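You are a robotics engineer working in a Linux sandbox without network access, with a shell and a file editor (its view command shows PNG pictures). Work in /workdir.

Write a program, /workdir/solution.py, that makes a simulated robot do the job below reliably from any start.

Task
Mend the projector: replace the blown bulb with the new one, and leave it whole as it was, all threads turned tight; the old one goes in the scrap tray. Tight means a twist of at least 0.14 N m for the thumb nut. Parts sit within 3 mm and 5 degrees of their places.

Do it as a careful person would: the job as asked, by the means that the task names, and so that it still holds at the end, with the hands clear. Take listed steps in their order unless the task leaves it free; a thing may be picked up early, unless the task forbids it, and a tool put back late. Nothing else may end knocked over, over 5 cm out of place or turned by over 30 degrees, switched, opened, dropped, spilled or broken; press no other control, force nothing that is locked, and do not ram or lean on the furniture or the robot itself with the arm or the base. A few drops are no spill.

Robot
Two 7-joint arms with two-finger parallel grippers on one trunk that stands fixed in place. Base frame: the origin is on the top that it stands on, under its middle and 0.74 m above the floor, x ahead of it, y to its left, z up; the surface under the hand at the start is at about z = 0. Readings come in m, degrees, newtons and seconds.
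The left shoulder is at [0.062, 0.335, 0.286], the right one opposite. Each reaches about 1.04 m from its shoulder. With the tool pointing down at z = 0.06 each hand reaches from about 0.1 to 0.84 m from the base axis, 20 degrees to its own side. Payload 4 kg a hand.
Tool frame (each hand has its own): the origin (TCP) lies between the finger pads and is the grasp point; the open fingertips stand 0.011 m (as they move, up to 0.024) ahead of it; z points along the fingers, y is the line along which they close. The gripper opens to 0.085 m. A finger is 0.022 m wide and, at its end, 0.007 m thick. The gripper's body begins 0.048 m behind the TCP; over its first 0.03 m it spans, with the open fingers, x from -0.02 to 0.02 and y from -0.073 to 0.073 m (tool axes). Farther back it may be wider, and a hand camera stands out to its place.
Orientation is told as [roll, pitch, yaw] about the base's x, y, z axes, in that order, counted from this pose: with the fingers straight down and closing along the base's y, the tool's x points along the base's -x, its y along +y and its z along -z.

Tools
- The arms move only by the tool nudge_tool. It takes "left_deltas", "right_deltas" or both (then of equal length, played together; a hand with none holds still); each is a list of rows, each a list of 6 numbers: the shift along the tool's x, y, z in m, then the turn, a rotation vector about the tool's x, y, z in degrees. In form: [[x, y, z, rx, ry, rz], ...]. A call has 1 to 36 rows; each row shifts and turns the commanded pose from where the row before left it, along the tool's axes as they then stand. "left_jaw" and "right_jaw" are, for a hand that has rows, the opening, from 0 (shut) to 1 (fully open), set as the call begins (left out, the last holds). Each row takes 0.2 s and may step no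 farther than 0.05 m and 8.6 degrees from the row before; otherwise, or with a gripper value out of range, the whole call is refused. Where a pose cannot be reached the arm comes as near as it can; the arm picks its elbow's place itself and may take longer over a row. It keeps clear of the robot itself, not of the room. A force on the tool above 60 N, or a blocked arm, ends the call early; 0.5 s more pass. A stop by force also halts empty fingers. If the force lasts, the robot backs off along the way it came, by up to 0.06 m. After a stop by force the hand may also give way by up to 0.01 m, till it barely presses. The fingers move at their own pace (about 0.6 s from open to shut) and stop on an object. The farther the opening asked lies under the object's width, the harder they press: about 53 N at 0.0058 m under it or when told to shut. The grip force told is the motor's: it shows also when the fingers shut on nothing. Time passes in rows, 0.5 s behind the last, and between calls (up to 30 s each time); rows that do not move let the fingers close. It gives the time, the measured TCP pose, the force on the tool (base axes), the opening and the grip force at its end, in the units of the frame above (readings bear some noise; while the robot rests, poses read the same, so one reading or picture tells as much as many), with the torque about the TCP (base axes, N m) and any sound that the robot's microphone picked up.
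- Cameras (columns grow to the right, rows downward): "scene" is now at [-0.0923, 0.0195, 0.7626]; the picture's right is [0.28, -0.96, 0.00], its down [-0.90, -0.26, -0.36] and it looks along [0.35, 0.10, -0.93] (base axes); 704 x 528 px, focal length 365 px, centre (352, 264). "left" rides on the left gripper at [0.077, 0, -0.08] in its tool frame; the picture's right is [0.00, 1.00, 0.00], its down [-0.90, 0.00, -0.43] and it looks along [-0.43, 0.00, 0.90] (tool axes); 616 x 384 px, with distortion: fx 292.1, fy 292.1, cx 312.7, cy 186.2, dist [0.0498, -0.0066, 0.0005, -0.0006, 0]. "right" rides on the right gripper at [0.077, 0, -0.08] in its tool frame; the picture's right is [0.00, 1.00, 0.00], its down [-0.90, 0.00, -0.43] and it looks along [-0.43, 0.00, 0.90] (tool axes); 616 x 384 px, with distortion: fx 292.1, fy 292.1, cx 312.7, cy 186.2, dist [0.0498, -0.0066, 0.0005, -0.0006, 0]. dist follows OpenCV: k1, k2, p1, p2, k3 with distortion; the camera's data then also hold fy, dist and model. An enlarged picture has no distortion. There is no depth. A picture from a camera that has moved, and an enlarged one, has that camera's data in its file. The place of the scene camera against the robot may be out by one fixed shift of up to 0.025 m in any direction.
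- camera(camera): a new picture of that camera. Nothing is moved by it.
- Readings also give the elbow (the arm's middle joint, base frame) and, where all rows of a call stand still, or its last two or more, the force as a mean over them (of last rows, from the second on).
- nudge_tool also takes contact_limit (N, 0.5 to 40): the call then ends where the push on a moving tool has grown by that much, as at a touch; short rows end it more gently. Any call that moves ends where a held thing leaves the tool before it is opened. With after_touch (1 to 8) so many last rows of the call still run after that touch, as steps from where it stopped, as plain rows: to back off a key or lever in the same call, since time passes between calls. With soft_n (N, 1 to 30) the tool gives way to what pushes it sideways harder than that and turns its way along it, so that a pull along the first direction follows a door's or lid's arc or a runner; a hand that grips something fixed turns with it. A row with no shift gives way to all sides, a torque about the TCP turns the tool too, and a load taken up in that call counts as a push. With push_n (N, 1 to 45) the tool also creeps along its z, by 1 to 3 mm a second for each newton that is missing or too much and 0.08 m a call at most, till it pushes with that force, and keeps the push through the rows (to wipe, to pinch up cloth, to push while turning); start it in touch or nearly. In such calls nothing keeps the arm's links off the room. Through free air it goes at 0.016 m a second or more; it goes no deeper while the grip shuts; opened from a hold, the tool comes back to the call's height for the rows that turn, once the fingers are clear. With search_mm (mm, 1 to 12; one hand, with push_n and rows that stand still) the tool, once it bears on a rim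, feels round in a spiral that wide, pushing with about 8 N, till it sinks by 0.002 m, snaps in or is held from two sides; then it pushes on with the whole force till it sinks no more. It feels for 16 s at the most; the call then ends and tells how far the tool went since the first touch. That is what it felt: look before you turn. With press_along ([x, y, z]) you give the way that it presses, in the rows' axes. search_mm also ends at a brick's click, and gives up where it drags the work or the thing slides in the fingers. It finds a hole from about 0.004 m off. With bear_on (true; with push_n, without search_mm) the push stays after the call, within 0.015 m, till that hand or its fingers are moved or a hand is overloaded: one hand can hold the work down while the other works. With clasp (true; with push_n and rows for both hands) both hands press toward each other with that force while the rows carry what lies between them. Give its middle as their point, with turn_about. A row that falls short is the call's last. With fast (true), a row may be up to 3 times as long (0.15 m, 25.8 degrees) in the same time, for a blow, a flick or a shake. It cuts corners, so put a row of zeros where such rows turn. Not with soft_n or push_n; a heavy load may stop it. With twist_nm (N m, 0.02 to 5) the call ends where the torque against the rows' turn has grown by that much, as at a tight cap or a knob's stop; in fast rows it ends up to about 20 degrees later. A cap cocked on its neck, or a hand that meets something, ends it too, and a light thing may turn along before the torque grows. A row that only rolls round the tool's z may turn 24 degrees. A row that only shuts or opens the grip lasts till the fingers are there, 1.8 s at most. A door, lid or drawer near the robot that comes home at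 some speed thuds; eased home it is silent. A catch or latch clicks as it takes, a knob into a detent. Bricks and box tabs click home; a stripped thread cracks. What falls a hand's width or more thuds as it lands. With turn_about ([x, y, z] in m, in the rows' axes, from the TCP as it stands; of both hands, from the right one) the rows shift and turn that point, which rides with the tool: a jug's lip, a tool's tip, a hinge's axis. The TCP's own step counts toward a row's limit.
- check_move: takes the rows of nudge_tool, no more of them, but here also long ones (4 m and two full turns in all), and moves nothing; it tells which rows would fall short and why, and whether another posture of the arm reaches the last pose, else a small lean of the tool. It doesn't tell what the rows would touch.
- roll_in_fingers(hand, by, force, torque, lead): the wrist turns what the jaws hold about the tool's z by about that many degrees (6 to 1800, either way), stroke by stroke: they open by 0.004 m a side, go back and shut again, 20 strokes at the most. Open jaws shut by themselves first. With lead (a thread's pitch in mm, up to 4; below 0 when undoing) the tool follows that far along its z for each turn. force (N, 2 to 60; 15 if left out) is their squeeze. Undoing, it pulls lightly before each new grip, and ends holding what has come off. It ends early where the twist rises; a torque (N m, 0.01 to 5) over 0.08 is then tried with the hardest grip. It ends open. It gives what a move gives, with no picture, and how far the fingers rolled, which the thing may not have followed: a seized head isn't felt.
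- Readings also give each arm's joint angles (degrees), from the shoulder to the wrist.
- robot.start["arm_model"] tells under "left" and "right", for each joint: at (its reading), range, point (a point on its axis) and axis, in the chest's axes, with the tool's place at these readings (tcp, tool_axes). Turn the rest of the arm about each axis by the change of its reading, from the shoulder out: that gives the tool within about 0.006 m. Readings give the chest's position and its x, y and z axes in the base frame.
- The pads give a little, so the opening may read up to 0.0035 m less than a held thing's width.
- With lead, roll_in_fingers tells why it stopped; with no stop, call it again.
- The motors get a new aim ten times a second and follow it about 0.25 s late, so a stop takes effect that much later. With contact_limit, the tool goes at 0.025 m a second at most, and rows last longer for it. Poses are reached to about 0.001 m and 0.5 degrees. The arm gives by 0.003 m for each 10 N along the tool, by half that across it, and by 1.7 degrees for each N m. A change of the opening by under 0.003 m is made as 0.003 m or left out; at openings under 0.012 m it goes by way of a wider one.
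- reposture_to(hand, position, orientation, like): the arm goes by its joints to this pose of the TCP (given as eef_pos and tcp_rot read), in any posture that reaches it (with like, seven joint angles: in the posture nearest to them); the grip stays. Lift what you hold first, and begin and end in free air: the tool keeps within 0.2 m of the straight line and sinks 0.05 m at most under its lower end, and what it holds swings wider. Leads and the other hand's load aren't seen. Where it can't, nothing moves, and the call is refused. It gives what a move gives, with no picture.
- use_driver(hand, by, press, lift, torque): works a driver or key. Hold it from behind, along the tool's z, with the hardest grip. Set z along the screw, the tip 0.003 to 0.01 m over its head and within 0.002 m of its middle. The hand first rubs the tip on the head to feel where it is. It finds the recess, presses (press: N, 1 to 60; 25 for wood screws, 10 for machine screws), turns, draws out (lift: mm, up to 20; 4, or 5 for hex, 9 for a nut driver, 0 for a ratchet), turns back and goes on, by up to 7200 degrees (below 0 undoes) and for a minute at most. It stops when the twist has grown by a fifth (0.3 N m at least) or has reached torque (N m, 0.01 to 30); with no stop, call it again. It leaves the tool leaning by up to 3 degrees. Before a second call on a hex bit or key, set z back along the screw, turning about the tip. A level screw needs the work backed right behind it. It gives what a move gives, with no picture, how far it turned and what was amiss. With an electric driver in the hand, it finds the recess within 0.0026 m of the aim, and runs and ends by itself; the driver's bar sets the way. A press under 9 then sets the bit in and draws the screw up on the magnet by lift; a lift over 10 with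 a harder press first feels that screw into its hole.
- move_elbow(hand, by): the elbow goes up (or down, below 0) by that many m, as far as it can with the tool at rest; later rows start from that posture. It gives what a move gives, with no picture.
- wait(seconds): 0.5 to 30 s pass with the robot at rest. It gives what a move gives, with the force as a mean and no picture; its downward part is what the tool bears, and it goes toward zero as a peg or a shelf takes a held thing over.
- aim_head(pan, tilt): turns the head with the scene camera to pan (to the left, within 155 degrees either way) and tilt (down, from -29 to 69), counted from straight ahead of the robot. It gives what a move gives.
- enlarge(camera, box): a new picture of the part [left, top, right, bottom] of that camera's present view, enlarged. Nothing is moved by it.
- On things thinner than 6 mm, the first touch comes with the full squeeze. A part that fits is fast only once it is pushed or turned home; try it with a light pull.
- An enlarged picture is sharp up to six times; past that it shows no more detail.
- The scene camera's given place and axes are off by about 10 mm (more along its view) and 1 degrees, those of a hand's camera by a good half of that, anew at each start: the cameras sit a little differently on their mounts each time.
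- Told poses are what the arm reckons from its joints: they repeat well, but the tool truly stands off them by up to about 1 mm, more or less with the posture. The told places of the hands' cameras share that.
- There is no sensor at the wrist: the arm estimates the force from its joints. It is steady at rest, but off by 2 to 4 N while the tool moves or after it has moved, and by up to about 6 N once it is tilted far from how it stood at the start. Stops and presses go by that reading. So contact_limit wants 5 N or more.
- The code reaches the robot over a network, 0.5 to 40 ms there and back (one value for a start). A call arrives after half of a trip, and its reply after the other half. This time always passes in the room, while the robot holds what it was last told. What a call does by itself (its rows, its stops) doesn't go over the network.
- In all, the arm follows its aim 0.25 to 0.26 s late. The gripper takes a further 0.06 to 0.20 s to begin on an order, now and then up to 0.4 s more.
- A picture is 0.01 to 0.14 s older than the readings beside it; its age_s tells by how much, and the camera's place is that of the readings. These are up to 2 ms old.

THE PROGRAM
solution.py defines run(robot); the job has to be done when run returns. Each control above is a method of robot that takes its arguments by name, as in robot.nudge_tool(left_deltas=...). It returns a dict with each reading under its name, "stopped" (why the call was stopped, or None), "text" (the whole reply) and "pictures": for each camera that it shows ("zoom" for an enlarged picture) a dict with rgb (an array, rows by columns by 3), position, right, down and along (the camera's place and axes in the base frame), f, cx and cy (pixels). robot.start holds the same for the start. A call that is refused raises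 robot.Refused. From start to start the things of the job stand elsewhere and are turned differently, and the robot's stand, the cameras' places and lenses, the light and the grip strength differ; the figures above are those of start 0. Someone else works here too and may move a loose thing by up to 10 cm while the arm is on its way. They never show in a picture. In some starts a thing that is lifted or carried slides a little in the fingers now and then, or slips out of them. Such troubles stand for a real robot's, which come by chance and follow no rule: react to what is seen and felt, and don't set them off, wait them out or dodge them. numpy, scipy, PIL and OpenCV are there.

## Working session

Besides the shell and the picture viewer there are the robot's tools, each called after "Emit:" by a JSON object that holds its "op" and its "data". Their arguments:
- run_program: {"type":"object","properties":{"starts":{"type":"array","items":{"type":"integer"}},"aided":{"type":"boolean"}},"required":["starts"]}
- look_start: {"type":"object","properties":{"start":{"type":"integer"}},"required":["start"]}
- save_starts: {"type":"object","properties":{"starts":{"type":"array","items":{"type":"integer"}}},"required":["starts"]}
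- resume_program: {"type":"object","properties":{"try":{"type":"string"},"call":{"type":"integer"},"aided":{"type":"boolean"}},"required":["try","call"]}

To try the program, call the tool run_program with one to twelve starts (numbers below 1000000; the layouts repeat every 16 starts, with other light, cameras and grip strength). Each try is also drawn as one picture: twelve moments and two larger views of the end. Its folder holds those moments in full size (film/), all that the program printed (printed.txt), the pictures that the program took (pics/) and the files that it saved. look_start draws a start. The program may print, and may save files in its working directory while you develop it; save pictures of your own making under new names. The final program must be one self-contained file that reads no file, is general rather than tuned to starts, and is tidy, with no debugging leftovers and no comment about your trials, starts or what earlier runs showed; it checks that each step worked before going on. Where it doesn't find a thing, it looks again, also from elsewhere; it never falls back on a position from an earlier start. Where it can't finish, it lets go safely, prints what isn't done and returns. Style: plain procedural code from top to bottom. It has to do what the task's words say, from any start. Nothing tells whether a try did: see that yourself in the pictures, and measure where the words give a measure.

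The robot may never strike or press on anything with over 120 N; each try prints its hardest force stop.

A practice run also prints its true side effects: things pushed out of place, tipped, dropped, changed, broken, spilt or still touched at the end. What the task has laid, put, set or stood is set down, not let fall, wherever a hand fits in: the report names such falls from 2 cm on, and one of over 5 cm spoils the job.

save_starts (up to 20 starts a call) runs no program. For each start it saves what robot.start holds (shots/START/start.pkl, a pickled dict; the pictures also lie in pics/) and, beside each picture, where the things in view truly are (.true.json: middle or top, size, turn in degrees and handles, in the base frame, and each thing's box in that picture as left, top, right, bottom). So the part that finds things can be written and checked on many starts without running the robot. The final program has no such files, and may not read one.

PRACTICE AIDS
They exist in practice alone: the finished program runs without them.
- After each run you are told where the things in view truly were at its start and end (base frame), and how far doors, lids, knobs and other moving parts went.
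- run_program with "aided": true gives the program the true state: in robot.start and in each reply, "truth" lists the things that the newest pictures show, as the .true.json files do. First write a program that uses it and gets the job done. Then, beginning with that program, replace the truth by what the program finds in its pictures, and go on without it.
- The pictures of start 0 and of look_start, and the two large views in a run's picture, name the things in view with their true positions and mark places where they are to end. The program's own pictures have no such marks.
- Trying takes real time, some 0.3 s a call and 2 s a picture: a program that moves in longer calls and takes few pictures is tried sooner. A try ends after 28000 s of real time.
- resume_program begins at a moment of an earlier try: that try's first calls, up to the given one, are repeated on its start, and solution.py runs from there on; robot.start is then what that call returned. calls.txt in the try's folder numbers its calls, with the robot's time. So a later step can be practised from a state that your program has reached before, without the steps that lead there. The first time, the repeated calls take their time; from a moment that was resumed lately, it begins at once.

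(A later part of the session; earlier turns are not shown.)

View /workdir/pics/a.png

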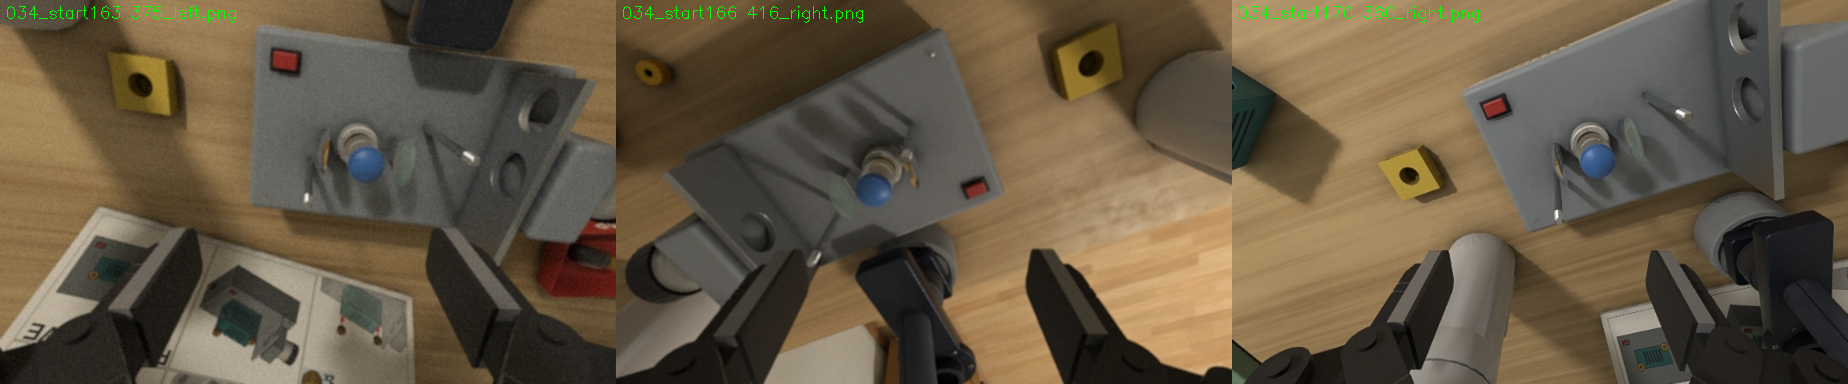

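View /workdir/runs/034_start166/film.png

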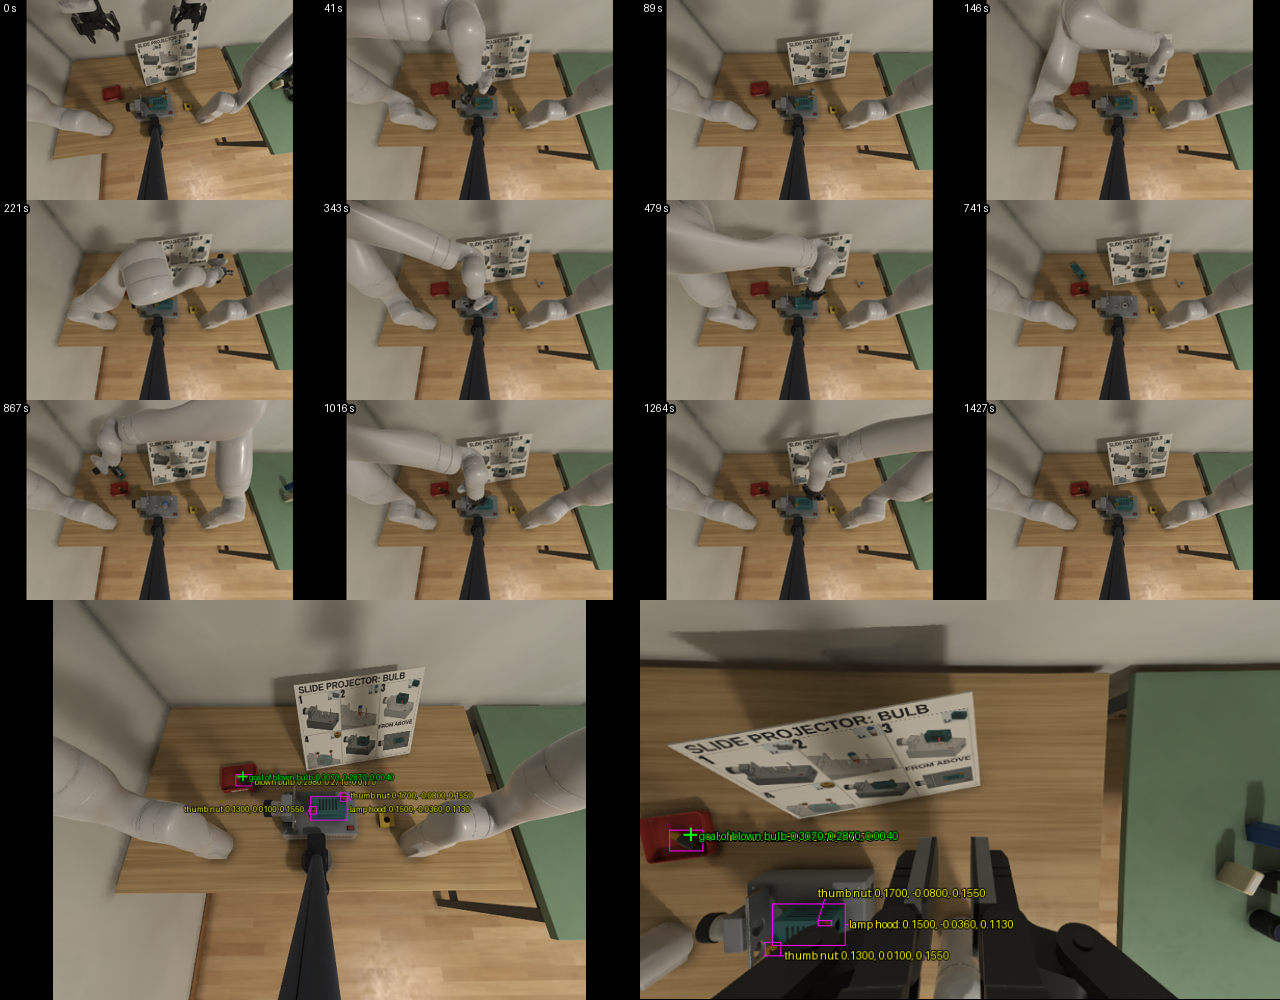

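Emit:
{"op": "run_program", "data": {"starts": [173,174,175,176,177,178,179,180,181,182,183,184]}}

```text
start 173: the program ran to its end; ended at 1231 s after 574 calls; force stops 0; side effects: none; picture: runs/035_start173/film.png
truly, at the start (base frame, m): lamp hood middle [0.2, 0.185, 0.113], turned 90.0 degrees; new bulb middle [0.295, 0.493, 0.013], turned -49.0 degrees; thumb nut middle [0.22, 0.14, 0.155], turned 90.0 degrees; thumb nut middle [0.18, 0.23, 0.155], turned 90.0 degrees; proj scrap top [0.198, -0.143, 0.004], turned 103.0 degrees; slide projector middle [0.2, 0.136, 0.08], turned 90.0 degrees; scrap tray middle [0.198, -0.143, 0.014], turned 103.0 degrees
truly, at the end (base frame, m): lamp hood middle [0.201, 0.185, 0.113], turned 90.0 degrees; new bulb middle [0.2, 0.193, 0.108], turned 25.0 degrees; thumb nut middle [0.22, 0.14, 0.155], turned 68.0 degrees; thumb nut middle [0.18, 0.23, 0.155], turned 101.0 degrees; blown bulb middle [0.204, -0.138, 0.017], turned -49.0 degrees; proj scrap top [0.198, -0.143, 0.004], turned 103.0 degrees
The projector is mended.

start 174: the program ran to its end; ended at 1315 s after 621 calls; force stops 0; side effects: none; picture: runs/035_start174/film.png
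truly, at the start (base frame, m): lamp hood middle [0.15, 0.135, 0.113], turned 90.0 degrees; new bulb middle [0.286, 0.324, 0.013], turned -83.0 degrees; thumb nut middle [0.17, 0.09, 0.155], turned 90.0 degrees; thumb nut middle [0.13, 0.18, 0.155], turned 90.0 degrees; proj scrap top [0.228, -0.203, 0.004], turned 64.0 degrees; slide projector middle [0.15, 0.086, 0.08], turned 90.0 degrees
truly, at the end (base frame, m): lamp hood middle [0.15, 0.135, 0.113], turned 91.0 degrees; thumb nut middle [0.17, 0.09, 0.155], turned -176.0 degrees; thumb nut middle [0.13, 0.18, 0.155], turned 20.0 degrees; blown bulb middle [0.239, -0.186, 0.017], turned 149.0 degrees; proj scrap top [0.228, -0.203, 0.004], turned 64.0 degrees
Trouble: the fingers closed to 0.0 mm on the front nut
The projector is mended.

start 175: the program ran to its end; ended at 1470 s after 656 calls; force stops 0; side effects: none; picture: runs/035_start175/film.png
truly, at the start (base frame, m): lamp hood middle [0.15, -0.035, 0.113], turned -90.0 degrees; new bulb middle [0.224, -0.21, 0.013], turned 5.0 degrees; thumb nut middle [0.13, 0.01, 0.155], turned -90.0 degrees; thumb nut middle [0.17, -0.08, 0.155], turned -90.0 degrees; proj scrap top [0.26, 0.287, 0.004], turned -101.0 degrees; leaflet middle [0.47, -0.071, 0.133], turned -110.0 degrees; slide projector middle [0.15, 0.014, 0.08], turned -90.0 degrees; scrap tray middle [0.26, 0.287, 0.014], turned -101.0 degrees
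truly, at the end (base frame, m): lamp hood middle [0.149, -0.034, 0.113], turned -90.0 degrees; new bulb middle [0.15, -0.043, 0.108], turned -85.0 degrees; thumb nut middle [0.13, 0.01, 0.155], turned -143.0 degrees; thumb nut middle [0.169, -0.08, 0.155], turned -135.0 degrees; blown bulb middle [0.252, 0.28, 0.017], turned 131.0 degrees; proj scrap top [0.26, 0.287, 0.004], turned -101.0 degrees
Trouble: it found no way there; nothing moved
Trouble: it found no way there; nothing moved
Trouble: the old bulb isn't where it was
The projector is mended.

start 176: the program ran to its end; ended at 1652 s after 734 calls; force stops 0; side effects: none; picture: runs/035_start176/film.png
truly, at the start (base frame, m): lamp hood middle [0.15, -0.035, 0.113], turned -90.0 degrees; new bulb middle [0.045, -0.24, 0.013], turned 155.0 degrees; thumb nut middle [0.13, 0.01, 0.155], turned -90.0 degrees; thumb nut middle [0.17, -0.08, 0.155], turned -90.0 degrees; proj scrap top [0.249, 0.281, 0.004], turned -81.0 degrees; leaflet middle [0.405, -0.067, 0.133], turned -97.0 degrees; slide projector middle [0.15, 0.014, 0.08], turned -90.0 degrees
truly, at the end (base frame, m): lamp hood middle [0.151, -0.036, 0.113], turned -89.0 degrees; thumb nut middle [0.13, 0.01, 0.155], turned -15.0 degrees; thumb nut middle [0.171, -0.08, 0.155], turned -108.0 degrees; blown bulb middle [0.239, 0.256, 0.017], turned 131.0 degrees; proj scrap top [0.249, 0.281, 0.004], turned -81.0 degrees
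Trouble: the right hand stopped: stopped (right hand): the held thing left the tool; the commanded pose is now the measured one
The projector is mended.

start 177: the program ran to its end; ended at 1362 s after 616 calls; force stops 0; side effects: none; picture: runs/035_start177/film.png
truly, at the start (base frame, m): lamp hood middle [0.15, 0.135, 0.113], turned 90.0 degrees; new bulb middle [0.283, 0.121, 0.013], turned -54.0 degrees; thumb nut middle [0.17, 0.09, 0.155], turned 90.0 degrees; thumb nut middle [0.13, 0.18, 0.155], turned 90.0 degrees; proj scrap top [0.161, -0.178, 0.004], turned 95.0 degrees; slide projector middle [0.15, 0.086, 0.08], turned 90.0 degrees; scrap tray middle [0.161, -0.178, 0.014], turned 95.0 degrees
truly, at the end (base frame, m): lamp hood middle [0.151, 0.135, 0.113], turned 90.0 degrees; new bulb middle [0.15, 0.143, 0.108], turned 56.0 degrees; thumb nut middle [0.17, 0.09, 0.155], turned 68.0 degrees; thumb nut middle [0.13, 0.18, 0.155], turned 11.0 degrees; blown bulb middle [0.171, -0.174, 0.017], turned 110.0 degrees; proj scrap top [0.161, -0.178, 0.004], turned 95.0 degrees
Trouble: the new bulb isn't where it was
The projector is mended.

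start 178: the program ran to its end; ended at 1309 s after 591 calls; force stops 0; side effects: none; picture: runs/035_start178/film.png
truly, at the start (base frame, m): lamp hood middle [0.15, 0.135, 0.113], turned 90.0 degrees; new bulb middle [0.3, 0.177, 0.013], turned 114.0 degrees; thumb nut middle [0.17, 0.09, 0.155], turned 90.0 degrees; thumb nut middle [0.13, 0.18, 0.155], turned 90.0 degrees; proj scrap top [0.064, -0.166, 0.004], turned 99.0 degrees; slide projector middle [0.15, 0.086, 0.08], turned 90.0 degrees
truly, at the end (base frame, m): lamp hood middle [0.15, 0.134, 0.113], turned 90.0 degrees; new bulb middle [0.15, 0.143, 0.108], turned -10.0 degrees; thumb nut middle [0.17, 0.09, 0.155], turned -127.0 degrees; thumb nut middle [0.13, 0.18, 0.155], turned 12.0 degrees; blown bulb middle [0.08, -0.171, 0.017], turned 91.0 degrees; proj scrap top [0.064, -0.166, 0.004], turned 99.0 degrees
The projector is mended.

start 179: the program ran to its end; ended at 1399 s after 584 calls; force stops 0; side effects: none; picture: runs/035_start179/film.png
truly, at the start (base frame, m): lamp hood middle [0.15, -0.035, 0.113], turned -90.0 degrees; new bulb middle [0.234, -0.215, 0.013], turned -104.0 degrees; thumb nut middle [0.13, 0.01, 0.155], turned -90.0 degrees; thumb nut middle [0.17, -0.08, 0.155], turned -90.0 degrees; proj scrap top [0.276, 0.303, 0.004], turned -79.0 degrees; leaflet middle [0.431, -0.133, 0.133], turned -103.0 degrees; slide projector middle [0.15, 0.014, 0.08], turned -90.0 degrees; scrap tray middle [0.276, 0.303, 0.014], turned -79.0 degrees; bulb holder middle [0.14, -0.245, 0.009], turned -90.0 degrees
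truly, at the end (base frame, m): lamp hood middle [0.15, -0.034, 0.113], turned -90.0 degrees; new bulb middle [0.15, -0.043, 0.108], turned -136.0 degrees; thumb nut middle [0.13, 0.01, 0.155], turned 53.0 degrees; thumb nut middle [0.17, -0.08, 0.155], turned -107.0 degrees; blown bulb middle [0.274, 0.287, 0.017], turned 171.0 degrees; proj scrap top [0.276, 0.303, 0.004], turned -79.0 degrees
The projector is mended.

start 180: the program ran to its end; ended at 1298 s after 567 calls; force stops 0; side effects: none; picture: runs/035_start180/film.png
truly, at the start (base frame, m): lamp hood middle [0.15, -0.035, 0.113], turned -90.0 degrees; new bulb middle [0.004, -0.144, 0.013], turned 100.0 degrees; thumb nut middle [0.13, 0.01, 0.155], turned -90.0 degrees; thumb nut middle [0.17, -0.08, 0.155], turned -90.0 degrees; proj scrap top [0.211, 0.302, 0.004], turned -66.0 degrees; leaflet middle [0.482, -0.09, 0.133], turned -109.0 degrees; bulb holder middle [0.14, -0.245, 0.009], turned -90.0 degrees
truly, at the end (base frame, m): lamp hood middle [0.151, -0.034, 0.113], turned -90.0 degrees; new bulb middle [0.15, -0.043, 0.108], turned -145.0 degrees; thumb nut middle [0.13, 0.01, 0.155], turned 21.0 degrees; thumb nut middle [0.17, -0.08, 0.155], turned -113.0 degrees; blown bulb middle [0.215, 0.282, 0.017], turned 29.0 degrees; proj scrap top [0.211, 0.302, 0.004], turned -66.0 degrees
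The projector is mended.

start 181: the program ran to its end; ended at 1751 s after 841 calls; force stops 0; side effects: none; picture: runs/035_start181/film.png
truly, at the start (base frame, m): lamp hood middle [0.15, 0.135, 0.113], turned 90.0 degrees; new bulb middle [0.229, 0.41, 0.013], turned 51.0 degrees; thumb nut middle [0.17, 0.09, 0.155], turned 90.0 degrees; thumb nut middle [0.13, 0.18, 0.155], turned 90.0 degrees; proj scrap top [0.214, -0.192, 0.004], turned 82.0 degrees; slide projector middle [0.15, 0.086, 0.08], turned 90.0 degrees
truly, at the end (base frame, m): lamp hood middle [0.15, 0.135, 0.113], turned 91.0 degrees; thumb nut middle [0.17, 0.09, 0.155], turned 135.0 degrees; thumb nut middle [0.129, 0.18, 0.155], turned -20.0 degrees; blown bulb middle [0.22, -0.178, 0.017], turned -30.0 degrees; proj scrap top [0.214, -0.192, 0.004], turned 82.0 degrees
Trouble: the right hand stopped: stopped (right hand): the held thing left the tool; the commanded pose is now the measured one
Trouble: the right hand stopped: stopped (right hand): the held thing left the tool; the commanded pose is now the measured one
Trouble: the left hand stopped: stopped in row 9 (left hand): the held thing left the tool; the commanded pose is now the measured one
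Trouble: it found no way there; nothing moved
The projector is mended.

start 182: the program ran to its end; ended at 1907 s after 1001 calls; force stops 0; side effects: none; picture: runs/035_start182/film.png
truly, at the start (base frame, m): lamp hood middle [0.15, -0.035, 0.113], turned -90.0 degrees; new bulb middle [0.273, -0.112, 0.013], turned 177.0 degrees; thumb nut middle [0.13, 0.01, 0.155], turned -90.0 degrees; thumb nut middle [0.17, -0.08, 0.155], turned -90.0 degrees; proj scrap top [0.307, 0.287, 0.004], turned -82.0 degrees; leaflet middle [0.475, -0.151, 0.133], turned -79.0 degrees; scrap tray middle [0.307, 0.287, 0.014], turned -82.0 degrees; slide projector middle [0.15, 0.014, 0.08], turned -90.0 degrees; bulb holder middle [0.14, -0.245, 0.009], turned -90.0 degrees
truly, at the end (base frame, m): lamp hood middle [0.15, -0.035, 0.113], turned -90.0 degrees; thumb nut middle [0.174, 0.039, 0.086], turned 63.0 degrees; thumb nut middle [0.331, 0.13, 0.008], turned -136.0 degrees; blown bulb middle [0.302, 0.262, 0.017], turned 169.0 degrees; proj scrap top [0.307, 0.287, 0.004], turned -82.0 degrees
Trouble: the left hand stopped: stopped in row 8 (left hand): the held thing left the tool; the commanded pose is now the measured one
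Trouble: the front nut isn't where it was
Trouble: the front nut isn't where it was
Trouble: what looked like the front nut is something else
Trouble: no hand has room to move the front nut
Trouble: what looked like the front nut is something else
Trouble: what looked like the front nut is something else
Trouble: what looked like the front nut is something else
Trouble: what looked like the front nut is something else
Trouble: the front nut can't be found
Trouble: the front nut isn't where it was
Trouble: the front nut isn't where it was
Trouble: what looked like the front nut is something else
Trouble: what looked like the front nut is something else
Trouble: what looked like the front nut is something else
Trouble: what looked like the front nut is something else
Not done: screw the front nut tight; screw the rear nut tight; see that the old bulb is still in the tray

start 183: the program ran to its end; ended at 1216 s after 545 calls; force stops 0; side effects: none; picture: runs/035_start183/film.png
truly, at the start (base frame, m): lamp hood middle [0.2, -0.015, 0.113], turned 90.0 degrees; new bulb middle [0.109, 0.146, 0.013], turned 90.0 degrees; thumb nut middle [0.22, -0.06, 0.155], turned 90.0 degrees; thumb nut middle [0.18, 0.03, 0.155], turned 90.0 degrees; proj scrap top [0.271, -0.322, 0.004], turned 96.0 degrees; slide projector middle [0.2, -0.064, 0.08], turned 90.0 degrees; bulb holder middle [0.21, 0.195, 0.009], turned 90.0 degrees; scrap tray middle [0.271, -0.322, 0.014], turned 96.0 degrees
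truly, at the end (base frame, m): lamp hood middle [0.2, -0.015, 0.113], turned 90.0 degrees; new bulb middle [0.2, -0.007, 0.108], turned 1.0 degrees; thumb nut middle [0.22, -0.06, 0.155], turned 0.0 degrees; thumb nut middle [0.18, 0.03, 0.155], turned 129.0 degrees; blown bulb middle [0.281, -0.312, 0.017], turned -50.0 degrees; proj scrap top [0.271, -0.322, 0.004], turned 96.0 degrees
The projector is mended.

start 184: the program ran to its end; ended at 1283 s after 617 calls; force stops 0; side effects: none; picture: runs/035_start184/film.png
truly, at the start (base frame, m): lamp hood middle [0.2, 0.185, 0.113], turned 90.0 degrees; new bulb middle [0.319, 0.08, 0.013], turned -147.0 degrees; thumb nut middle [0.22, 0.14, 0.155], turned 90.0 degrees; thumb nut middle [0.18, 0.23, 0.155], turned 90.0 degrees; proj scrap top [0.23, -0.156, 0.004], turned 116.0 degrees
truly, at the end (base frame, m): lamp hood middle [0.201, 0.184, 0.113], turned 90.0 degrees; new bulb middle [0.2, 0.193, 0.108], turned 84.0 degrees; thumb nut middle [0.22, 0.14, 0.155], turned 46.0 degrees; thumb nut middle [0.18, 0.23, 0.155], turned 77.0 degrees; blown bulb middle [0.216, -0.156, 0.017], turned 92.0 degrees; proj scrap top [0.23, -0.156, 0.004], turned 116.0 degrees
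Trouble: the right hand stopped: stopped in row 5 (right hand): the held thing left the tool; the commanded pose is now the measured one
The projector is mended.
```

```bash
cd /workdir && md5sum solution.py /tmp/final_v3.py && ls runs/035_start182/pics | grep png | awk -F_ '$1>380' | tr '\n' ' ' | cut -c1-2500; echo; awk '$1>395 && $1<520 {printf "%s:%s:%s ", $1,$2,$4} END{print ""}' runs/035_start182/calls.txt
```

```text
9887e0069423d52605b1e1a17cd50886  solution.py
9887e0069423d52605b1e1a17cd50886  /tmp/final_v3.py
1002_scene.png 1003_zoom.png 1004_zoom.png 1005_zoom.png 1007_scene.png 1008_zoom.png 1014_left.png 1015_zoom.png 1020_left.png 1021_zoom.png 1024_left.png 1025_zoom.png 1028_left.png 1031_left.png 1032_zoom.png 1033_zoom.png 1034_scene.png 1035_zoom.png 1041_left.png 1042_zoom.png 1047_left.png 1048_zoom.png 1051_left.png 1052_zoom.png 385_left.png 396_left.png 405_left.png 406_left.png 410_left.png 413_left.png 417_left.png 420_left.png 424_left.png 448_left.png 451_left.png 454_left.png 457_left.png 466_right.png 471_right.png 475_right.png 479_right.png 485_right.png 486_scene.png 487_left.png 494_left.png 499_left.png 500_zoom.png 503_left.png 507_left.png 508_zoom.png 515_left.png 521_right.png 527_right.png 528_zoom.png 529_zoom.png 530_zoom.png 538_right.png 546_left.png 547_zoom.png 552_right.png 558_left.png 565_right.png 571_left.png 577_right.png 581_scene.png 582_zoom.png 583_zoom.png 584_zoom.png 586_scene.png 587_zoom.png 593_left.png 594_zoom.png 599_left.png 600_zoom.png 603_left.png 604_zoom.png 607_left.png 610_left.png 611_scene.png 612_zoom.png 618_left.png 619_zoom.png 626_left.png 627_zoom.png 630_left.png 631_zoom.png 634_left.png 637_left.png 638_scene.png 639_zoom.png 640_zoom.png 644_left.png 645_zoom.png 648_left.png 649_zoom.png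 652_left.png 653_zoom.png 656_left.png 657_zoom.png 660_left.png 664_left.png 665_scene.png 666_zoom.png 670_left.png 671_zoom.png 674_left.png 675_zoom.png 678_left.png 679_zoom.png 682_left.png 683_zoom.png 686_left.png 690_left.png 691_scene.png 692_zoom.png 693_zoom.png 694_right.png 697_left.png 700_left.png 701_zoom.png 704_left.png 705_zoom.png 709_left.png 714_left.png 720_left.png 724_left.png 725_zoom.png 728_left.png 729_zoom.png 736_left.png 743_right.png 747_right.png 751_right.png 755_right.png 763_right.png 769_scene.png 770_zoom.png 771_zoom.png 773_scene.png 774_zoom.png 775_zoom.png 777_scene.png 778_zoom.png 780_scene.png 782_scene.png 783_zoom.png 786_left.png 787_scene.png 788_zoom.png 792_left.png 793_zoom.png 798_left.png 799_zoom.png 802_left.png 803_zoom.png 807_left.png 808_zoom.png 811_left.png 814_left.png 817_left.png 820_left.png 825_left.png 828_left.png 829_zoom.png 832_left.png 833_zoom.png 836_left.png 837_zoom.png 841_left.png 842_zoom.png 845_left.png 846_zoom.png 849_left.png 852_left.png 855_left.png 858_left.png 863_left.png 866_left.png 867_zoom.png 868_zoom.png 871_left.png 872_zoom.png 873_scene.png 874_right.png 875_zoom.png 878_left.png 879_zoom.png 882_left.p

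396:834.8:nudge_tool 397:835.9:nudge_tool 398:837.4:nudge_tool 399:841.0:reposture_to 400:844.3:reposture_to 401:845.6:nudge_tool 402:845.6:camera 403:849.3:reposture_to 404:850.0:nudge_tool 405:850.0:camera 406:856.2:reposture_to 407:856.9:nudge_tool 408:856.9:camera 409:859.2:reposture_to 410:859.9:nudge_tool 411:859.9:camera 412:863.3:reposture_to 413:866.4:reposture_to 414:869.9:reposture_to 415:873.2:reposture_to 416:876.6:reposture_to 417:878.1:reposture_to 418:878.8:nudge_tool 419:878.8:camera 420:879.6:nudge_tool 421:882.5:nudge_tool 422:883.6:nudge_tool 423:888.3:nudge_tool 424:888.3:camera 425:901.4:reposture_to 426:906.0:reposture_to 427:907.1:reposture_to 428:907.1:camera 429:907.8:nudge_tool 430:912.0:nudge_tool 431:914.6:nudge_tool 432:914.6:camera 433:915.6:nudge_tool 434:917.1:nudge_tool 435:928.0:wait 436:930.2:nudge_tool 437:930.2:camera 438:930.3:camera 439:930.5:camera 440:933.2:reposture_to 441:935.5:reposture_to 442:943.8:reposture_to 443:946.2:reposture_to 444:948.5:reposture_to 445:949.3:nudge_tool 446:949.3:camera 447:951.2:reposture_to 448:954.7:reposture_to 449:958.0:reposture_to 450:958.8:nudge_tool 451:958.8:camera 452:958.9:enlarge 453:961.0:reposture_to 454:961.7:nudge_tool 455:961.7:camera 456:964.3:reposture_to 457:966.5:reposture_to 458:967.2:nudge_tool 459:967.3:camera 460:967.4:enlarge 461:971.5:reposture_to 462:974.3:reposture_to 463:977.2:reposture_to 464:980.8:reposture_to 465:981.5:nudge_tool 466:981.5:camera 467:984.4:reposture_to 468:986.9:reposture_to 469:990.6:reposture_to 470:993.1:reposture_to 471:994.0:nudge_tool 472:994.0:camera 473:996.5:reposture_to 474:999.2:reposture_to 475:1001.2:reposture_to 476:1004.9:reposture_to 477:1005.6:nudge_tool 478:1005.6:camera 479:1005.9:enlarge 480:1006.1:enlarge 481:1006.2:enlarge 482:1010.1:reposture_to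 483:1012.1:reposture_to 484:1015.1:reposture_to 485:1018.2:reposture_to 486:1022.8:reposture_to 487:1027.4:reposture_to 488:1028.1:nudge_tool 489:1028.1:camera 490:1037.4:reposture_to 491:1043.0:reposture_to 492:1046.8:reposture_to 493:1050.6:reposture_to 494:1054.1:reposture_to 495:1054.8:nudge_tool 496:1054.8:camera 497:1054.9:enlarge 498:1058.5:reposture_to 499:1062.8:reposture_to 500:1067.0:reposture_to 501:1067.7:nudge_tool 502:1067.7:camera 503:1072.0:reposture_to 504:1076.2:reposture_to 505:1080.4:reposture_to 506:1084.5:reposture_to 507:1085.2:nudge_tool 508:1085.2:camera 509:1089.5:reposture_to 510:1093.6:reposture_to 511:1097.8:reposture_to 512:1101.8:reposture_to 513:1102.5:nudge_tool 514:1102.5:camera 515:1106.8:reposture_to 516:1110.8:reposture_to 517:1114.5:reposture_to 518:1118.0:reposture_to 519:1118.7:nudge_tool 
```

View /workdir/runs/035_start182/film.png

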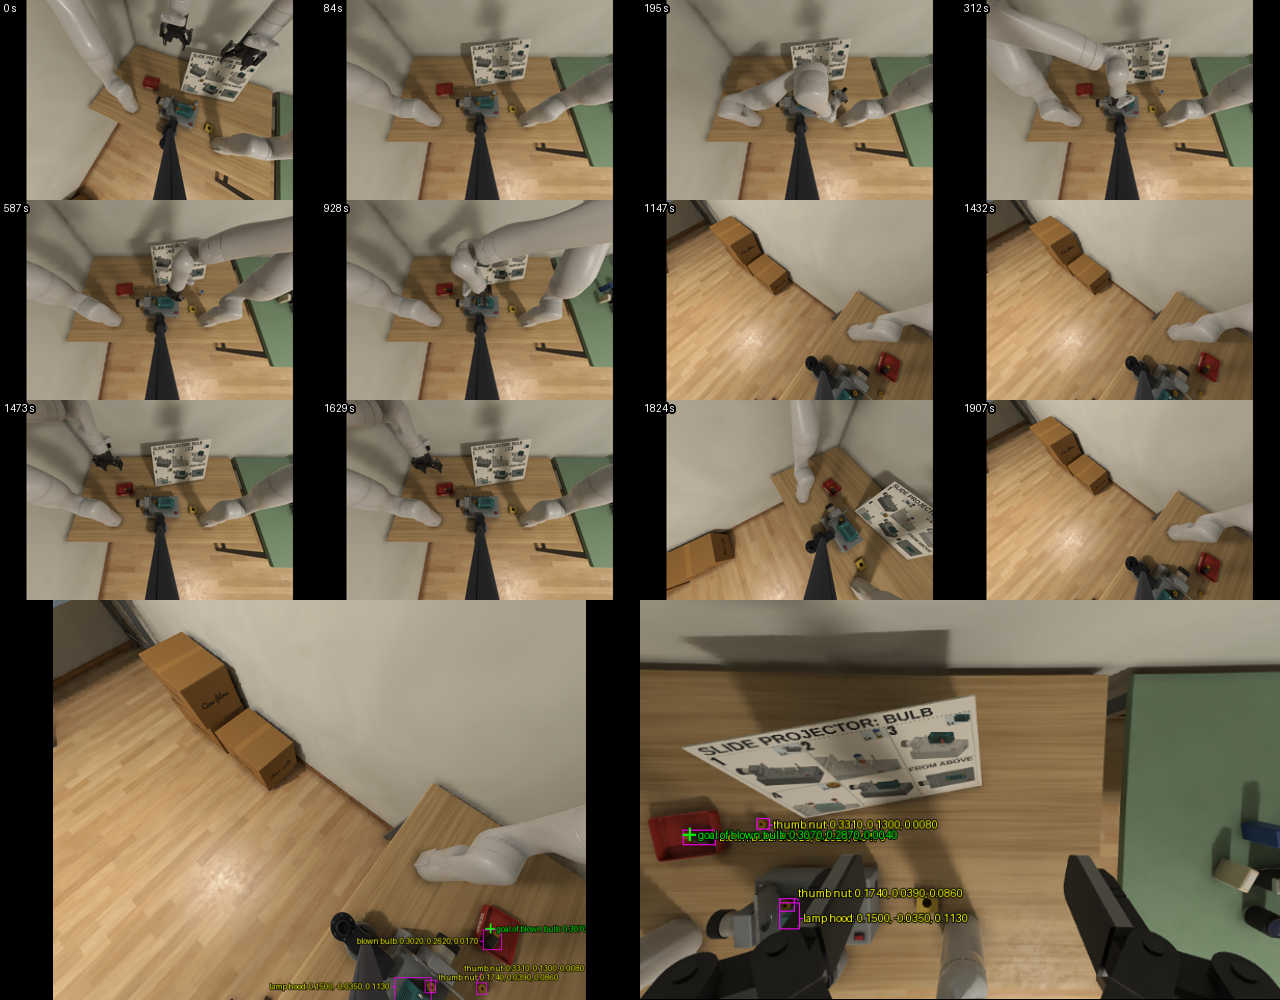

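```bash
cd /workdir && cat dev/c_sight.py
```

```text
# ----------------------------------------------------------------------------- pictures

CONTRAST = {"teal": 0.2, "slot": 0.12, "red": 0.25, "brass": 0.2, "blue": 0.15, "grey": 0.12, "dark": 0.2,
            "light": 0.15}
WOOD = (0.195, 0.465)
SURE = 0.48


def colour_cast(red, yellow, light):
    """How far the commonest warm colour in a wide picture is from that of the wooden table."""
    warm = (light > 3.8) & (light < 5.2)
    counts, reds, yellows = np.histogram2d(red[warm], yellow[warm], (40, 45), ((0, 0.4), (0.28, 0.73)))
    i, j = np.unravel_index(cv2.GaussianBlur(counts, (0, 0), 1.5).argmax(), counts.shape)
    return np.float32(reds[i] - WOOD[0]), np.float32(yellows[j] - WOOD[1])


def make_view(camera, picture):
    """A picture as maps of how much each pixel has of each colour, and which pixels count as that colour."""
    mount = shift(*picture["position"])
    mount[:3, :3] = np.array([picture["right"], picture["down"], picture["along"]]).T
    r, g, b = cv2.split(np.log(cv2.GaussianBlur(picture["rgb"].astype(np.float32), (0, 0), 0.8) + 10))
    red, yellow, light = r - g, (r + g) / 2 - b, (r + g + b) / 3
    if camera not in rig["cast"]:
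        rig["cast"][camera] = colour_cast(red, yellow, light)
    red, yellow = red - rig["cast"][camera][0], yellow - rig["cast"][camera][1]
    teal, brass = -0.75 * red - 0.5 * yellow, np.maximum(yellow, 12 * (r - np.log(238)))
    masks = {"teal": (red < -0.13) & (yellow < 0.03) & (red < 1.25 * yellow),
             "blue": (yellow < -0.12) & (red < -0.07) & (red >= 1.25 * yellow),
             "brass": (brass > 0.78) & (red < 0.5), "red": (red > 0.5) & (yellow < red + 0.1),
             "grey": (np.abs(red) < 0.14) & (np.abs(yellow - 0.05) < 0.25),
             "dark": (light < 4.5) & (np.abs(red - 0.1) < 0.3) & (np.abs(yellow) < 0.3),
             "wood": (np.abs(red - WOOD[0]) < 0.11) & (np.abs(yellow - WOOD[1] - 0.03) < 0.2)}
    view = {"camera": camera, "mount": mount, "size": np.array(r.shape[::-1]), "focal": picture["f"],
            "centre": np.array([picture["cx"], picture["cy"]]),
            "dist": np.array(picture.get("dist", np.zeros(5)), float), "masks": masks,
            "teal": teal, "slot": -teal, "red": red, "brass": brass, "blue": -yellow,
            "grey": -np.abs(yellow), "dark": -light, "light": light}
    view["fingers"] = own_fingers(view)
    masks["dark"][view["fingers"]] = masks["grey"][view["fingers"]] = False
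    return view


def own_fingers(view):
    """The pixels that may show the robot's fingers, which are dark and grey too."""
    canvas, eye = np.zeros(view["size"][::-1], np.uint8), camera_pose(view)
    for hand in SIDE:
        for ball in placed(measured(hand), finger_balls(reading(hand, "gripper_width"))):
            depth = (ball[:3] - eye[:3, 3]) @ eye[:3, 2]
            if depth > 1.5 * ball[3]:
                middle = project(view, ball[:3])[0].astype(int).tolist()
                cv2.circle(canvas, middle, int(ball[3] * view["focal"] / depth), 1, -1)
    return canvas > 0


def look(camera):
    return make_view(camera, command("camera", camera=camera)["pictures"][camera])


def look_closer(view, point, times):
    """An enlarged picture about a point, from the camera of a view that has just been taken."""
    half = view["size"] / times / 2
    middle = np.clip(project(view, point)[0], half, view["size"] - half)
    edges = np.r_[middle - half, middle + half].round().astype(int).tolist()
    return make_view(view["camera"], command("enlarge", camera=view["camera"], box=edges)["pictures"]["zoom"])


def camera_pose(view):
    return view["mount"] @ step(rig["camera error"][view["camera"]])


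def project(view, points):
    """The pixels of points; those behind the camera land far outside the picture."""
    pose = camera_pose(view)
    local = (np.atleast_2d(points) - pose[:3, 3]) @ pose[:3, :3]
    x, y = np.clip(local[:, :2] / np.maximum(local[:, 2:], 1e-3), -2.5, 2.5).T
    k1, k2, p1, p2, k3 = view["dist"]
    r2 = x * x + y * y
    gain = 1 + r2 * (k1 + r2 * (k2 + r2 * k3))
    bent = np.c_[x * gain + 2 * p1 * x * y + p2 * (r2 + 2 * x * x),
                 y * gain + 2 * p2 * x * y + p1 * (r2 + 2 * y * y)]
    return bent * view["focal"] + view["centre"]


def point_seen(view, pixel, height):
    """The point at a given height that shows at a pixel, or None."""
    flat = ((np.asarray(pixel) - view["centre"]) / view["focal"]).reshape(1, 1, 2)
    pose = camera_pose(view)
    ray = pose[:3, :3] @ np.r_[cv2.undistortPoints(flat, np.eye(3), view["dist"]).ravel(), 1]
    if ray[2] > -0.15 or pose[2, 3] < height + 0.02:
        return None
    return pose[:3, 3] + ray * (height - pose[2, 3]) / ray[2]


def sample(image, pixels):
    grid = np.asarray(pixels, np.float32)
    return cv2.remap(image, grid[..., 0], grid[..., 1], cv2.INTER_LINEAR, borderMode=cv2.BORDER_REPLICATE)


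def inside(view, pixels):
    return ((pixels > 2) & (pixels < view["size"] - 3)).all(axis=-1)


def paint(canvas, pixels, value):
    hull = cv2.convexHull(np.round(pixels * 8).astype(np.int32))
    cv2.fillConvexPoly(canvas, hull, int(value), cv2.LINE_8, 3)


# ----------------------------------------------------------------------------- fitting shapes to edges


def outline(view, points):
    """Points along the outline of a convex part in a picture, with their outward directions there."""
    pixels = project(view, points)
    hull = cv2.convexHull(pixels.astype(np.float32), returnPoints=False).ravel()
    sides = pixels[np.roll(hull, -1)] - pixels[hull]
    lengths = np.linalg.norm(sides, axis=1) + 1e-9
    ends = np.cumsum(lengths)
    count = int(np.clip(ends[-1] / 3, 12, 120))
    along = (np.arange(count) + 0.5) * ends[-1] / count
    side = np.searchsorted(ends, along)
    share = ((ends[side] - along) / lengths[side])[:, None]
    spots = points[hull[side]] * share + points[np.roll(hull, -1)[side]] * (1 - share)
    return spots, sides[side][:, ::-1] * [1, -1] / lengths[side, None]


def find_edges(view, name, pose, reach):
    """Seek the edges of a thing across its outlines, as far as reach.

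    Each row holds a point of the thing, the direction across the outline there, and how far
    along that direction the edge lies in the picture."""
    parts, eye = pieces(name, "outlines"), (np.linalg.inv(pose) @ camera_pose(view))[:3, 3]
    for points, colour in pieces(name, "details") if reach < 0.0035 else ():
        face = np.ptp(points, axis=0).argmin()
        if eye[face] / points[0, face] > (1.3 if face == 2 else 3):
            parts.append((points, colour))
    found = []
    for points, colour in parts:
        spots, normals = outline(view, apply(pose, points))
        pixels = project(view, spots)
        depth = np.linalg.norm(camera_pose(view)[:3, 3] - spots.mean(axis=0))
        span = float(np.clip(reach * view["focal"] / depth, 2.5, 40))
        offsets = np.arange(-np.ceil(span) - 1.5, np.ceil(span) + 2, 0.5)
        profiles = sample(view[colour], pixels[:, None] + offsets[:, None] * normals[:, None])
        drop, offsets = (profiles[:, :-6] - profiles[:, 6:]) / CONTRAST[colour], offsets[3:-3]
        peaks = (drop[:, 1:-1] >= drop[:, :-2]) & (drop[:, 1:-1] > drop[:, 2:]) & (drop[:, 1:-1] > 1)
        merit = (1 + 0.2 * drop) * (1 - 0.4 * (offsets / np.ceil(span)) ** 2)
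        best = np.argmax(merit[:, 1:-1] * peaks, axis=1) + 1
        before, top, after = (drop[np.arange(len(best)), best + k] for k in (-1, 0, 1))
        at = offsets[best] + 0.25 * (after - before) / np.maximum(2 * top - before - after, 1e-6)
        rows = np.c_[apply(np.linalg.inv(pose), spots), normals, (pixels * normals).sum(axis=1) + at]
        found.append(rows[peaks.any(axis=1) & inside(view, pixels)])
    return np.concatenate(found)


def misses(view, edges, pose, reach):
    """How far the outlines lie from the edges found, with wild ones weighed down."""
    if not len(edges):
        return np.zeros(0)
    off = (project(view, apply(pose, edges[:, :3])) * edges[:, 3:5]).sum(axis=1) - edges[:, 5]
    return np.sign(off) * np.sqrt(np.log1p((off / max(0.5, 300 * reach)) ** 2))


def settle(views, name, changed, count, reaches):
    """Seek the amounts, none far from zero, for which the pose changed(amounts) lies best on the edges."""

    def all_misses(amounts, edges, reach):
        pose = changed(amounts)
        return np.concatenate([misses(view, found, pose, reach) for view, found in zip(views, edges)] + [amounts])

    amounts = np.zeros(count)
    for reach in reaches:
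        edges = [find_edges(view, name, changed(amounts), reach) for view in views]
        amounts = least_squares(all_misses, amounts, args=(edges, reach), xtol=1e-4, ftol=1e-5).x
    return changed(amounts)


def fit(views, name, pose, frame, spread, reaches=(0.008, 0.005, 0.003, 0.0015)):
    """Move a thing onto its edges in some pictures. Spread tells how far it may be off along and
    about each axis of the frame; where that is zero, it stays."""
    free = np.flatnonzero(spread)
    local = np.linalg.inv(frame) @ pose

    def changed(amounts):
        row = np.zeros(6)
        row[free] = amounts * np.array(spread)[free]
        return frame @ step(row) @ local

    return settle(views, name, changed, len(free), reaches)


def fit_projector(views, pose, camera_too):
    """Find where the projector stands, and if asked how the camera sits on its mount, from several pictures."""
    camera = views[0]["camera"]
    known = rig["camera error"][camera]
    spread = np.r_[camera_too * np.array([0.006, 0.006, 0.006, 0.6, 0.6, 0.6]), 0.05, 0.05, 20]

    def changed(amounts):
        values = amounts * spread
        rig["camera error"][camera] = known + values[:6]
        return pose @ shift(*values[6:8]) @ turn("z", values[8])

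    return settle(views, "projector", changed, 9, (0.018, 0.012, 0.006, 0.003, 0.0015, 0.001)[0 if camera_too else 2:])


def fit_resting(views, name, pose):
    turns = 0 if SHAPES[name]["round"] and abs(pose[2, 2]) > 0.8 else 10
    return fit(views, name, pose, shift(*pose[:3, 3]), (0.01, 0.01, 0, 0, 0, turns))


# ----------------------------------------------------------------------------- finding things


def likeness(view, name, pose, lead=0.15):
    """How well the colours in a picture match a thing at this pose, from 0 to 1.
    Its first colour counts for a share of at least lead, however little of it would show."""
    parts = [(apply(pose, points), colour) for points, colour in pieces(name, "parts")]
    colours, eye = list(dict.fromkeys(colour for _, colour in parts)), camera_pose(view)[:3, 3]
    parts.sort(key=lambda part: -np.linalg.norm(part[0].mean(axis=0) - eye))
    pixels = [project(view, points) for points, _ in parts]
    low, high = np.concatenate(pixels).min(axis=0), np.concatenate(pixels).max(axis=0)
    margin = 2 + min(0.3 * (high - low).min(), 20)
    low = np.clip(low - margin, 0, view["size"]).astype(int)
    high = np.clip(high + margin, 0, view["size"]).astype(int)
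    if (high - low).min() < 4:
        return 0.0
    window = np.s_[low[1]:high[1], low[0]:high[0]]
    labels = np.zeros((high - low)[::-1], np.uint8)
    for corners, (_, colour) in zip(pixels, parts):
        paint(labels, corners - low, colours.index(colour) + 1)
    if not SHAPES[name]["round"]:
        labels[view["fingers"][window]] = len(colours) + 1
    areas, fits = [], []
    for label, colour in enumerate(colours, 1):
        drawn, seen = labels == label, view["masks"][colour][window] & (labels <= len(colours))
        either = drawn if colour == "grey" else drawn | seen
        areas.append(drawn.sum() + 1e-6)
        fits.append(np.sqrt((drawn & seen).sum() / max(either.sum(), 1)))
    shown = inside(view, np.concatenate(pixels)).mean()
    if name == "projector":
        return np.average(fits, weights=np.minimum(areas, 0.03 * sum(areas))) ** 2 * min(1, 0.3 + 1.4 * shown)
    around = view["masks"]["wood"][window][labels == 0]
    setting = min(1, 0.4 + 2 * around.mean()) if ground(name, pose[:3, 3]) == 0 and len(around) else 1
    whole = shown ** 2 if SHAPES[name]["round"] else min(1, 0.3 + 1.4 * shown)
    fits = np.maximum(fits, [0.5 if colour == "grey" else 0.02 for colour in colours])
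    areas[0] = max(areas[0], lead * sum(areas))
    return np.exp(2 * np.average(np.log(fits), weights=areas)) * whole * setting


def spine(name, pose):
    return apply(pose, [(0, 0, z * SHAPES[name]["half"][2]) for z in (-0.7, 0, 0.7)])


def taken(name, pose):
    """Whether a pose is out of the robot's reach, or another thing is known to be there."""
    if min(np.linalg.norm(pose[:2, 3] - shoulder(hand)[:2]) for hand in SIDE) > 0.7:
        return True
    for neighbour, at in where.items():
        if neighbour not in (name, "projector", "tray", "hood") and SHAPES[name]["round"]:
            if cdist(spine(neighbour, at), spine(name, pose)).min() < SHAPES[neighbour]["half"][0] + 0.004:
                return True
    return sum(distance(pose, wrong) < 0.025 for wrong in rig["false leads"].get(name, [])) > 1


def behind_nut(view, pose):
    """Whether a nut on its post stands in the line of sight to a pose."""
    ray = np.linspace(camera_pose(view)[:3, 3], pose[:3, 3], 200)
    return any(cdist(ray, [where[nut][:3, 3]]).min() < 0.007 for nut in mounted & set(NUTS))


def patches(view, colour):
    """The largest patches of a colour, as their areas and middles."""
    _, _, stats, middles = cv2.connectedComponentsWithStats(view["masks"][colour].astype(np.uint8))
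    return sorted(zip(stats[1:, cv2.CC_STAT_AREA], middles[1:].tolist()), reverse=True)[:25]


def guesses(view, name, rests):
    """Poses in which a thing would explain one of the patches of its leading colours."""
    levels = (0.0, TRAY_FLOOR, DECK, HOOD_TOP, 2 * HOOD["half"][2])
    for points, colour in pieces(name, "parts")[:2 if "bulb" in name else 1]:
        for (area, pixel), level in itertools.product(patches(view, colour), levels):
            for rest in rests:
                lead = apply(rest, points.mean(axis=0))
                point = point_seen(view, pixel, level + lead[2])
                if point is None:
                    break
                pose = shift(*(point - lead)) @ rest
                if abs(ground(name, pose[:3, 3]) - level) > 0.002:
                    continue
                drawn = cv2.convexHull(project(view, apply(pose, points)).astype(np.float32))
                if not 0.08 * cv2.contourArea(drawn) < area < 2.5 * cv2.contourArea(drawn) + 10:
                    break
                if not taken(name, pose) and not (name in NUTS and behind_nut(view, pose)):
                    yield pose


def matches(view, name, like=None):
    """The best matches for a thing in a picture, as likeness and pose, two at most from one place.
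    Given a pose, only those count that have the same side up."""
    rests = [rest for rest in resting_poses(name)
             if like is None or np.allclose(rest[2, 1:3], like[2, 1:3], atol=0.25)]
    leads = []
    for pose in sorted(guesses(view, name, rests), key=lambda pose: -likeness(view, name, pose)):
        if len(leads) < 6 and sum(distance(pose, lead) < 0.04 for lead in leads) < 2:
            leads.append(pose)
    fitted = [fit_resting([view], name, pose) for pose in leads]
    return sorted(((likeness(view, name, pose), pose) for pose in fitted), key=lambda match: -match[0])


def seek(view, name):
    """The pose of a thing in a picture just taken, or None. What looks small is checked enlarged."""
    checked = []
    for score, pose in matches(view, name):
        times = min(5, distance(camera_pose(view), pose) / np.ptp(hull_points(name), axis=0).max() / 4)
        if times > 1.5 and score > 0.15 and all(distance(pose, seen) > 0.04 for seen in checked):
            checked.append(pose)
            score, pose = (matches(look_closer(view, pose[:3, 3], times), name) + [(0, None)])[0]
        elif times > 1.5:
            continue
        if score > SURE:
            return pose
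    return None


def support(views, name, pose):
    """How well the colours and edges in some pictures bear out a pose; each picture may be a little off."""
    colours, edges = 0.0, 0
    for view in views:
        across = shift(*(pose - camera_pose(view))[:3, 3]) @ camera_pose(view)
        seen = fit([view], name, pose, across, (0.002, 0.002, 0, 0, 0, 0), (0.002, 0.001))
        colours, edges = colours + likeness(view, name, seen), edges + len(find_edges(view, name, seen, 0.0005))
    return colours * edges


def hood_fits(views, rests):
    """The hood fitted to some pictures in each of the twelve ways that it can rest."""

    def colours(pose):
        return sum(likeness(view, "hood", pose) for view in views)

    for axis in range(3):
        leads = sorted((pose for pose in rests if abs(pose[2, axis]) > 0.5), key=colours)[-8:]
        best = max((fit(views, "hood", pose, shift(*pose[:3, 3]), (0.01, 0.01, 0.005, 4, 4, 10), (0.015, 0.008, 0.004))
                    for pose in leads), key=colours)
        for pose in (best @ turn("x", x) @ turn("z", z) for x in (0, 180) for z in (0, 180)):
            yield fit(views, "hood", pose, pose, (0.003, 0.003, 0.003, 2, 2, 2), (0.003, 0.0015))


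def attitude_seen(views, name, near):
    """The pose that best explains pictures from several sides of a nut or the hood near a point, or None."""
    points = [pose[:3, 3] for view in views for score, pose in matches(view, name)[:1]
              if score > SURE and np.linalg.norm(pose[:3, 3] - near) < 0.05]
    if 2 * len(points) < len(views):
        return None
    point = np.median(points, axis=0)
    rests = [shift(*point[:2], ground(name, point)) @ rest for rest in resting_poses(name)]
    if name == "hood":
        poses = hood_fits(views, rests)
    else:
        poses = [fit_resting(views, name, pose) for pose in rests + [raised(home(nut), THREAD) for nut in NUTS]]
    return max(poses, key=lambda pose: support(views, name, pose))
```

```bash
cd /workdir && cat > pn.py <<'E'
import sys,glob,cv2,numpy as np,json
run=sys.argv[1]; ims=[]
for n in sys.argv[2].split(','):
    p=[f for f in glob.glob('/workdir/runs/%s/pics/*.png'%run) if int(f.split('/')[-1].split('_')[0])==int(n)][0]
    im=cv2.resize(cv2.imread(p),(462,288),interpolation=cv2.INTER_AREA); cv2.putText(im,p.split('/')[-1],(5,18),0,0.55,(0,255,0),1); ims.append(im)
while len(ims)%4: ims.append(0*ims[0])
cv2.imwrite('/workdir/pics/a.png',np.vstack([np.hstack(ims[i:i+4]) for i in range(0,len(ims),4)]))
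E
python - <<'E'
import glob
F=sorted([int(f.split('/')[-1].split('_')[0]) for f in glob.glob('/workdir/runs/035_start182/pics/*.png') if '/000_' not in f])
C=[l.split() for l in open('/workdir/runs/035_start182/calls.txt') if l.split()[-1] in('camera','enlarge')]
W=[l.split()[:2] for l in open('/workdir/runs/035_start182/calls.txt') if l.split()[-1]=='wait']
print(len(F),len(C),W)
print([(f,c[0],c[1]) for f,c in zip(F,C) if 150<int(c[0])<490])
E
```

```text
324 324 [['153', '322.9'], ['184', '393.4'], ['213', '456.8'], ['242', '492.0'], ['435', '928.0'], ['554', '1176.7'], ['581', '1217.7'], ['607', '1251.1'], ['633', '1281.5'], ['773', '1532.6'], ['810', '1592.7'], ['838', '1621.6'], ['866', '1651.9'], ['971', '1856.7'], ['998', '1899.9']]
[(186, '156', '326.1'), (187, '157', '326.3'), (193, '162', '342.6'), (194, '163', '342.6'), (197, '166', '347.3'), (198, '167', '347.3'), (202, '170', '352.8'), (203, '171', '352.8'), (206, '174', '358.7'), (207, '175', '358.8'), (216, '183', '391.8'), (219, '186', '397.2'), (220, '187', '397.4'), (225, '191', '407.5'), (226, '192', '407.5'), (230, '196', '414.4'), (231, '197', '414.4'), (234, '200', '420.9'), (235, '201', '420.9'), (240, '205', '428.5'), (241, '206', '428.5'), (248, '212', '455.2'), (251, '215', '460.5'), (252, '216', '461.2'), (253, '217', '461.7'), (254, '218', '462.1'), (257, '221', '467.8'), (258, '222', '468.0'), (259, '223', '468.4'), (263, '227', '474.0'), (264, '228', '474.0'), (267, '231', '479.3'), (268, '232', '479.3'), (271, '235', '482.5'), (272, '236', '482.6'), (276, '240', '490.1'), (277, '241', '490.1'), (281, '244', '494.9'), (282, '245', '495.1'), (285, '248', '498.5'), (286, '249', '498.7'), (287, '250', '498.8'), (288, '251', '499.1'), (289, '252', '499.6'), (292, '255', '503.5'), (295, '258',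 '508.7'), (296, '259', '509.0'), (300, '263', '512.9'), (351, '310', '647.1'), (356, '314', '671.4'), (360, '318', '680.7'), (364, '322', '702.6'), (369, '326', '709.7'), (372, '329', '712.0'), (380, '337', '728.9'), (385, '342', '737.0'), (396, '352', '756.1'), (405, '361', '769.0'), (406, '362', '769.1'), (410, '366', '776.1'), (413, '369', '780.4'), (417, '372', '787.3'), (420, '375', '790.3'), (424, '379', '795.9'), (448, '402', '845.6'), (451, '405', '850.0'), (454, '408', '856.9'), (457, '411', '859.9'), (466, '419', '878.8'), (471, '424', '888.3'), (475, '428', '907.1'), (479, '432', '914.6'), (485, '437', '930.2'), (486, '438', '930.3'), (487, '439', '930.5'), (494, '446', '949.3'), (499, '451', '958.8'), (500, '452', '958.9'), (503, '455', '961.7'), (507, '459', '967.3'), (508, '460', '967.4'), (515, '466', '981.5'), (521, '472', '994.0'), (527, '478', '1005.6'), (528, '479', '1005.9'), (529, '480', '1006.1'), (530, '481', '1006.2'), (538, '489', '1028.1')]
```

```bash
cd /workdir && python pn.py 035_start182 182,186,193,197,202,206,216,219,225,230,234,240,248,251,257,263,267,271,276,281,285,292,295,300 2>/dev/null || python pn.py 035_start182 186,193,197,202,206,216,219,225,230,234,240,248,251,257,263,267,271,276,281,285,292,295,300,351
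```

```text
(no output)
```

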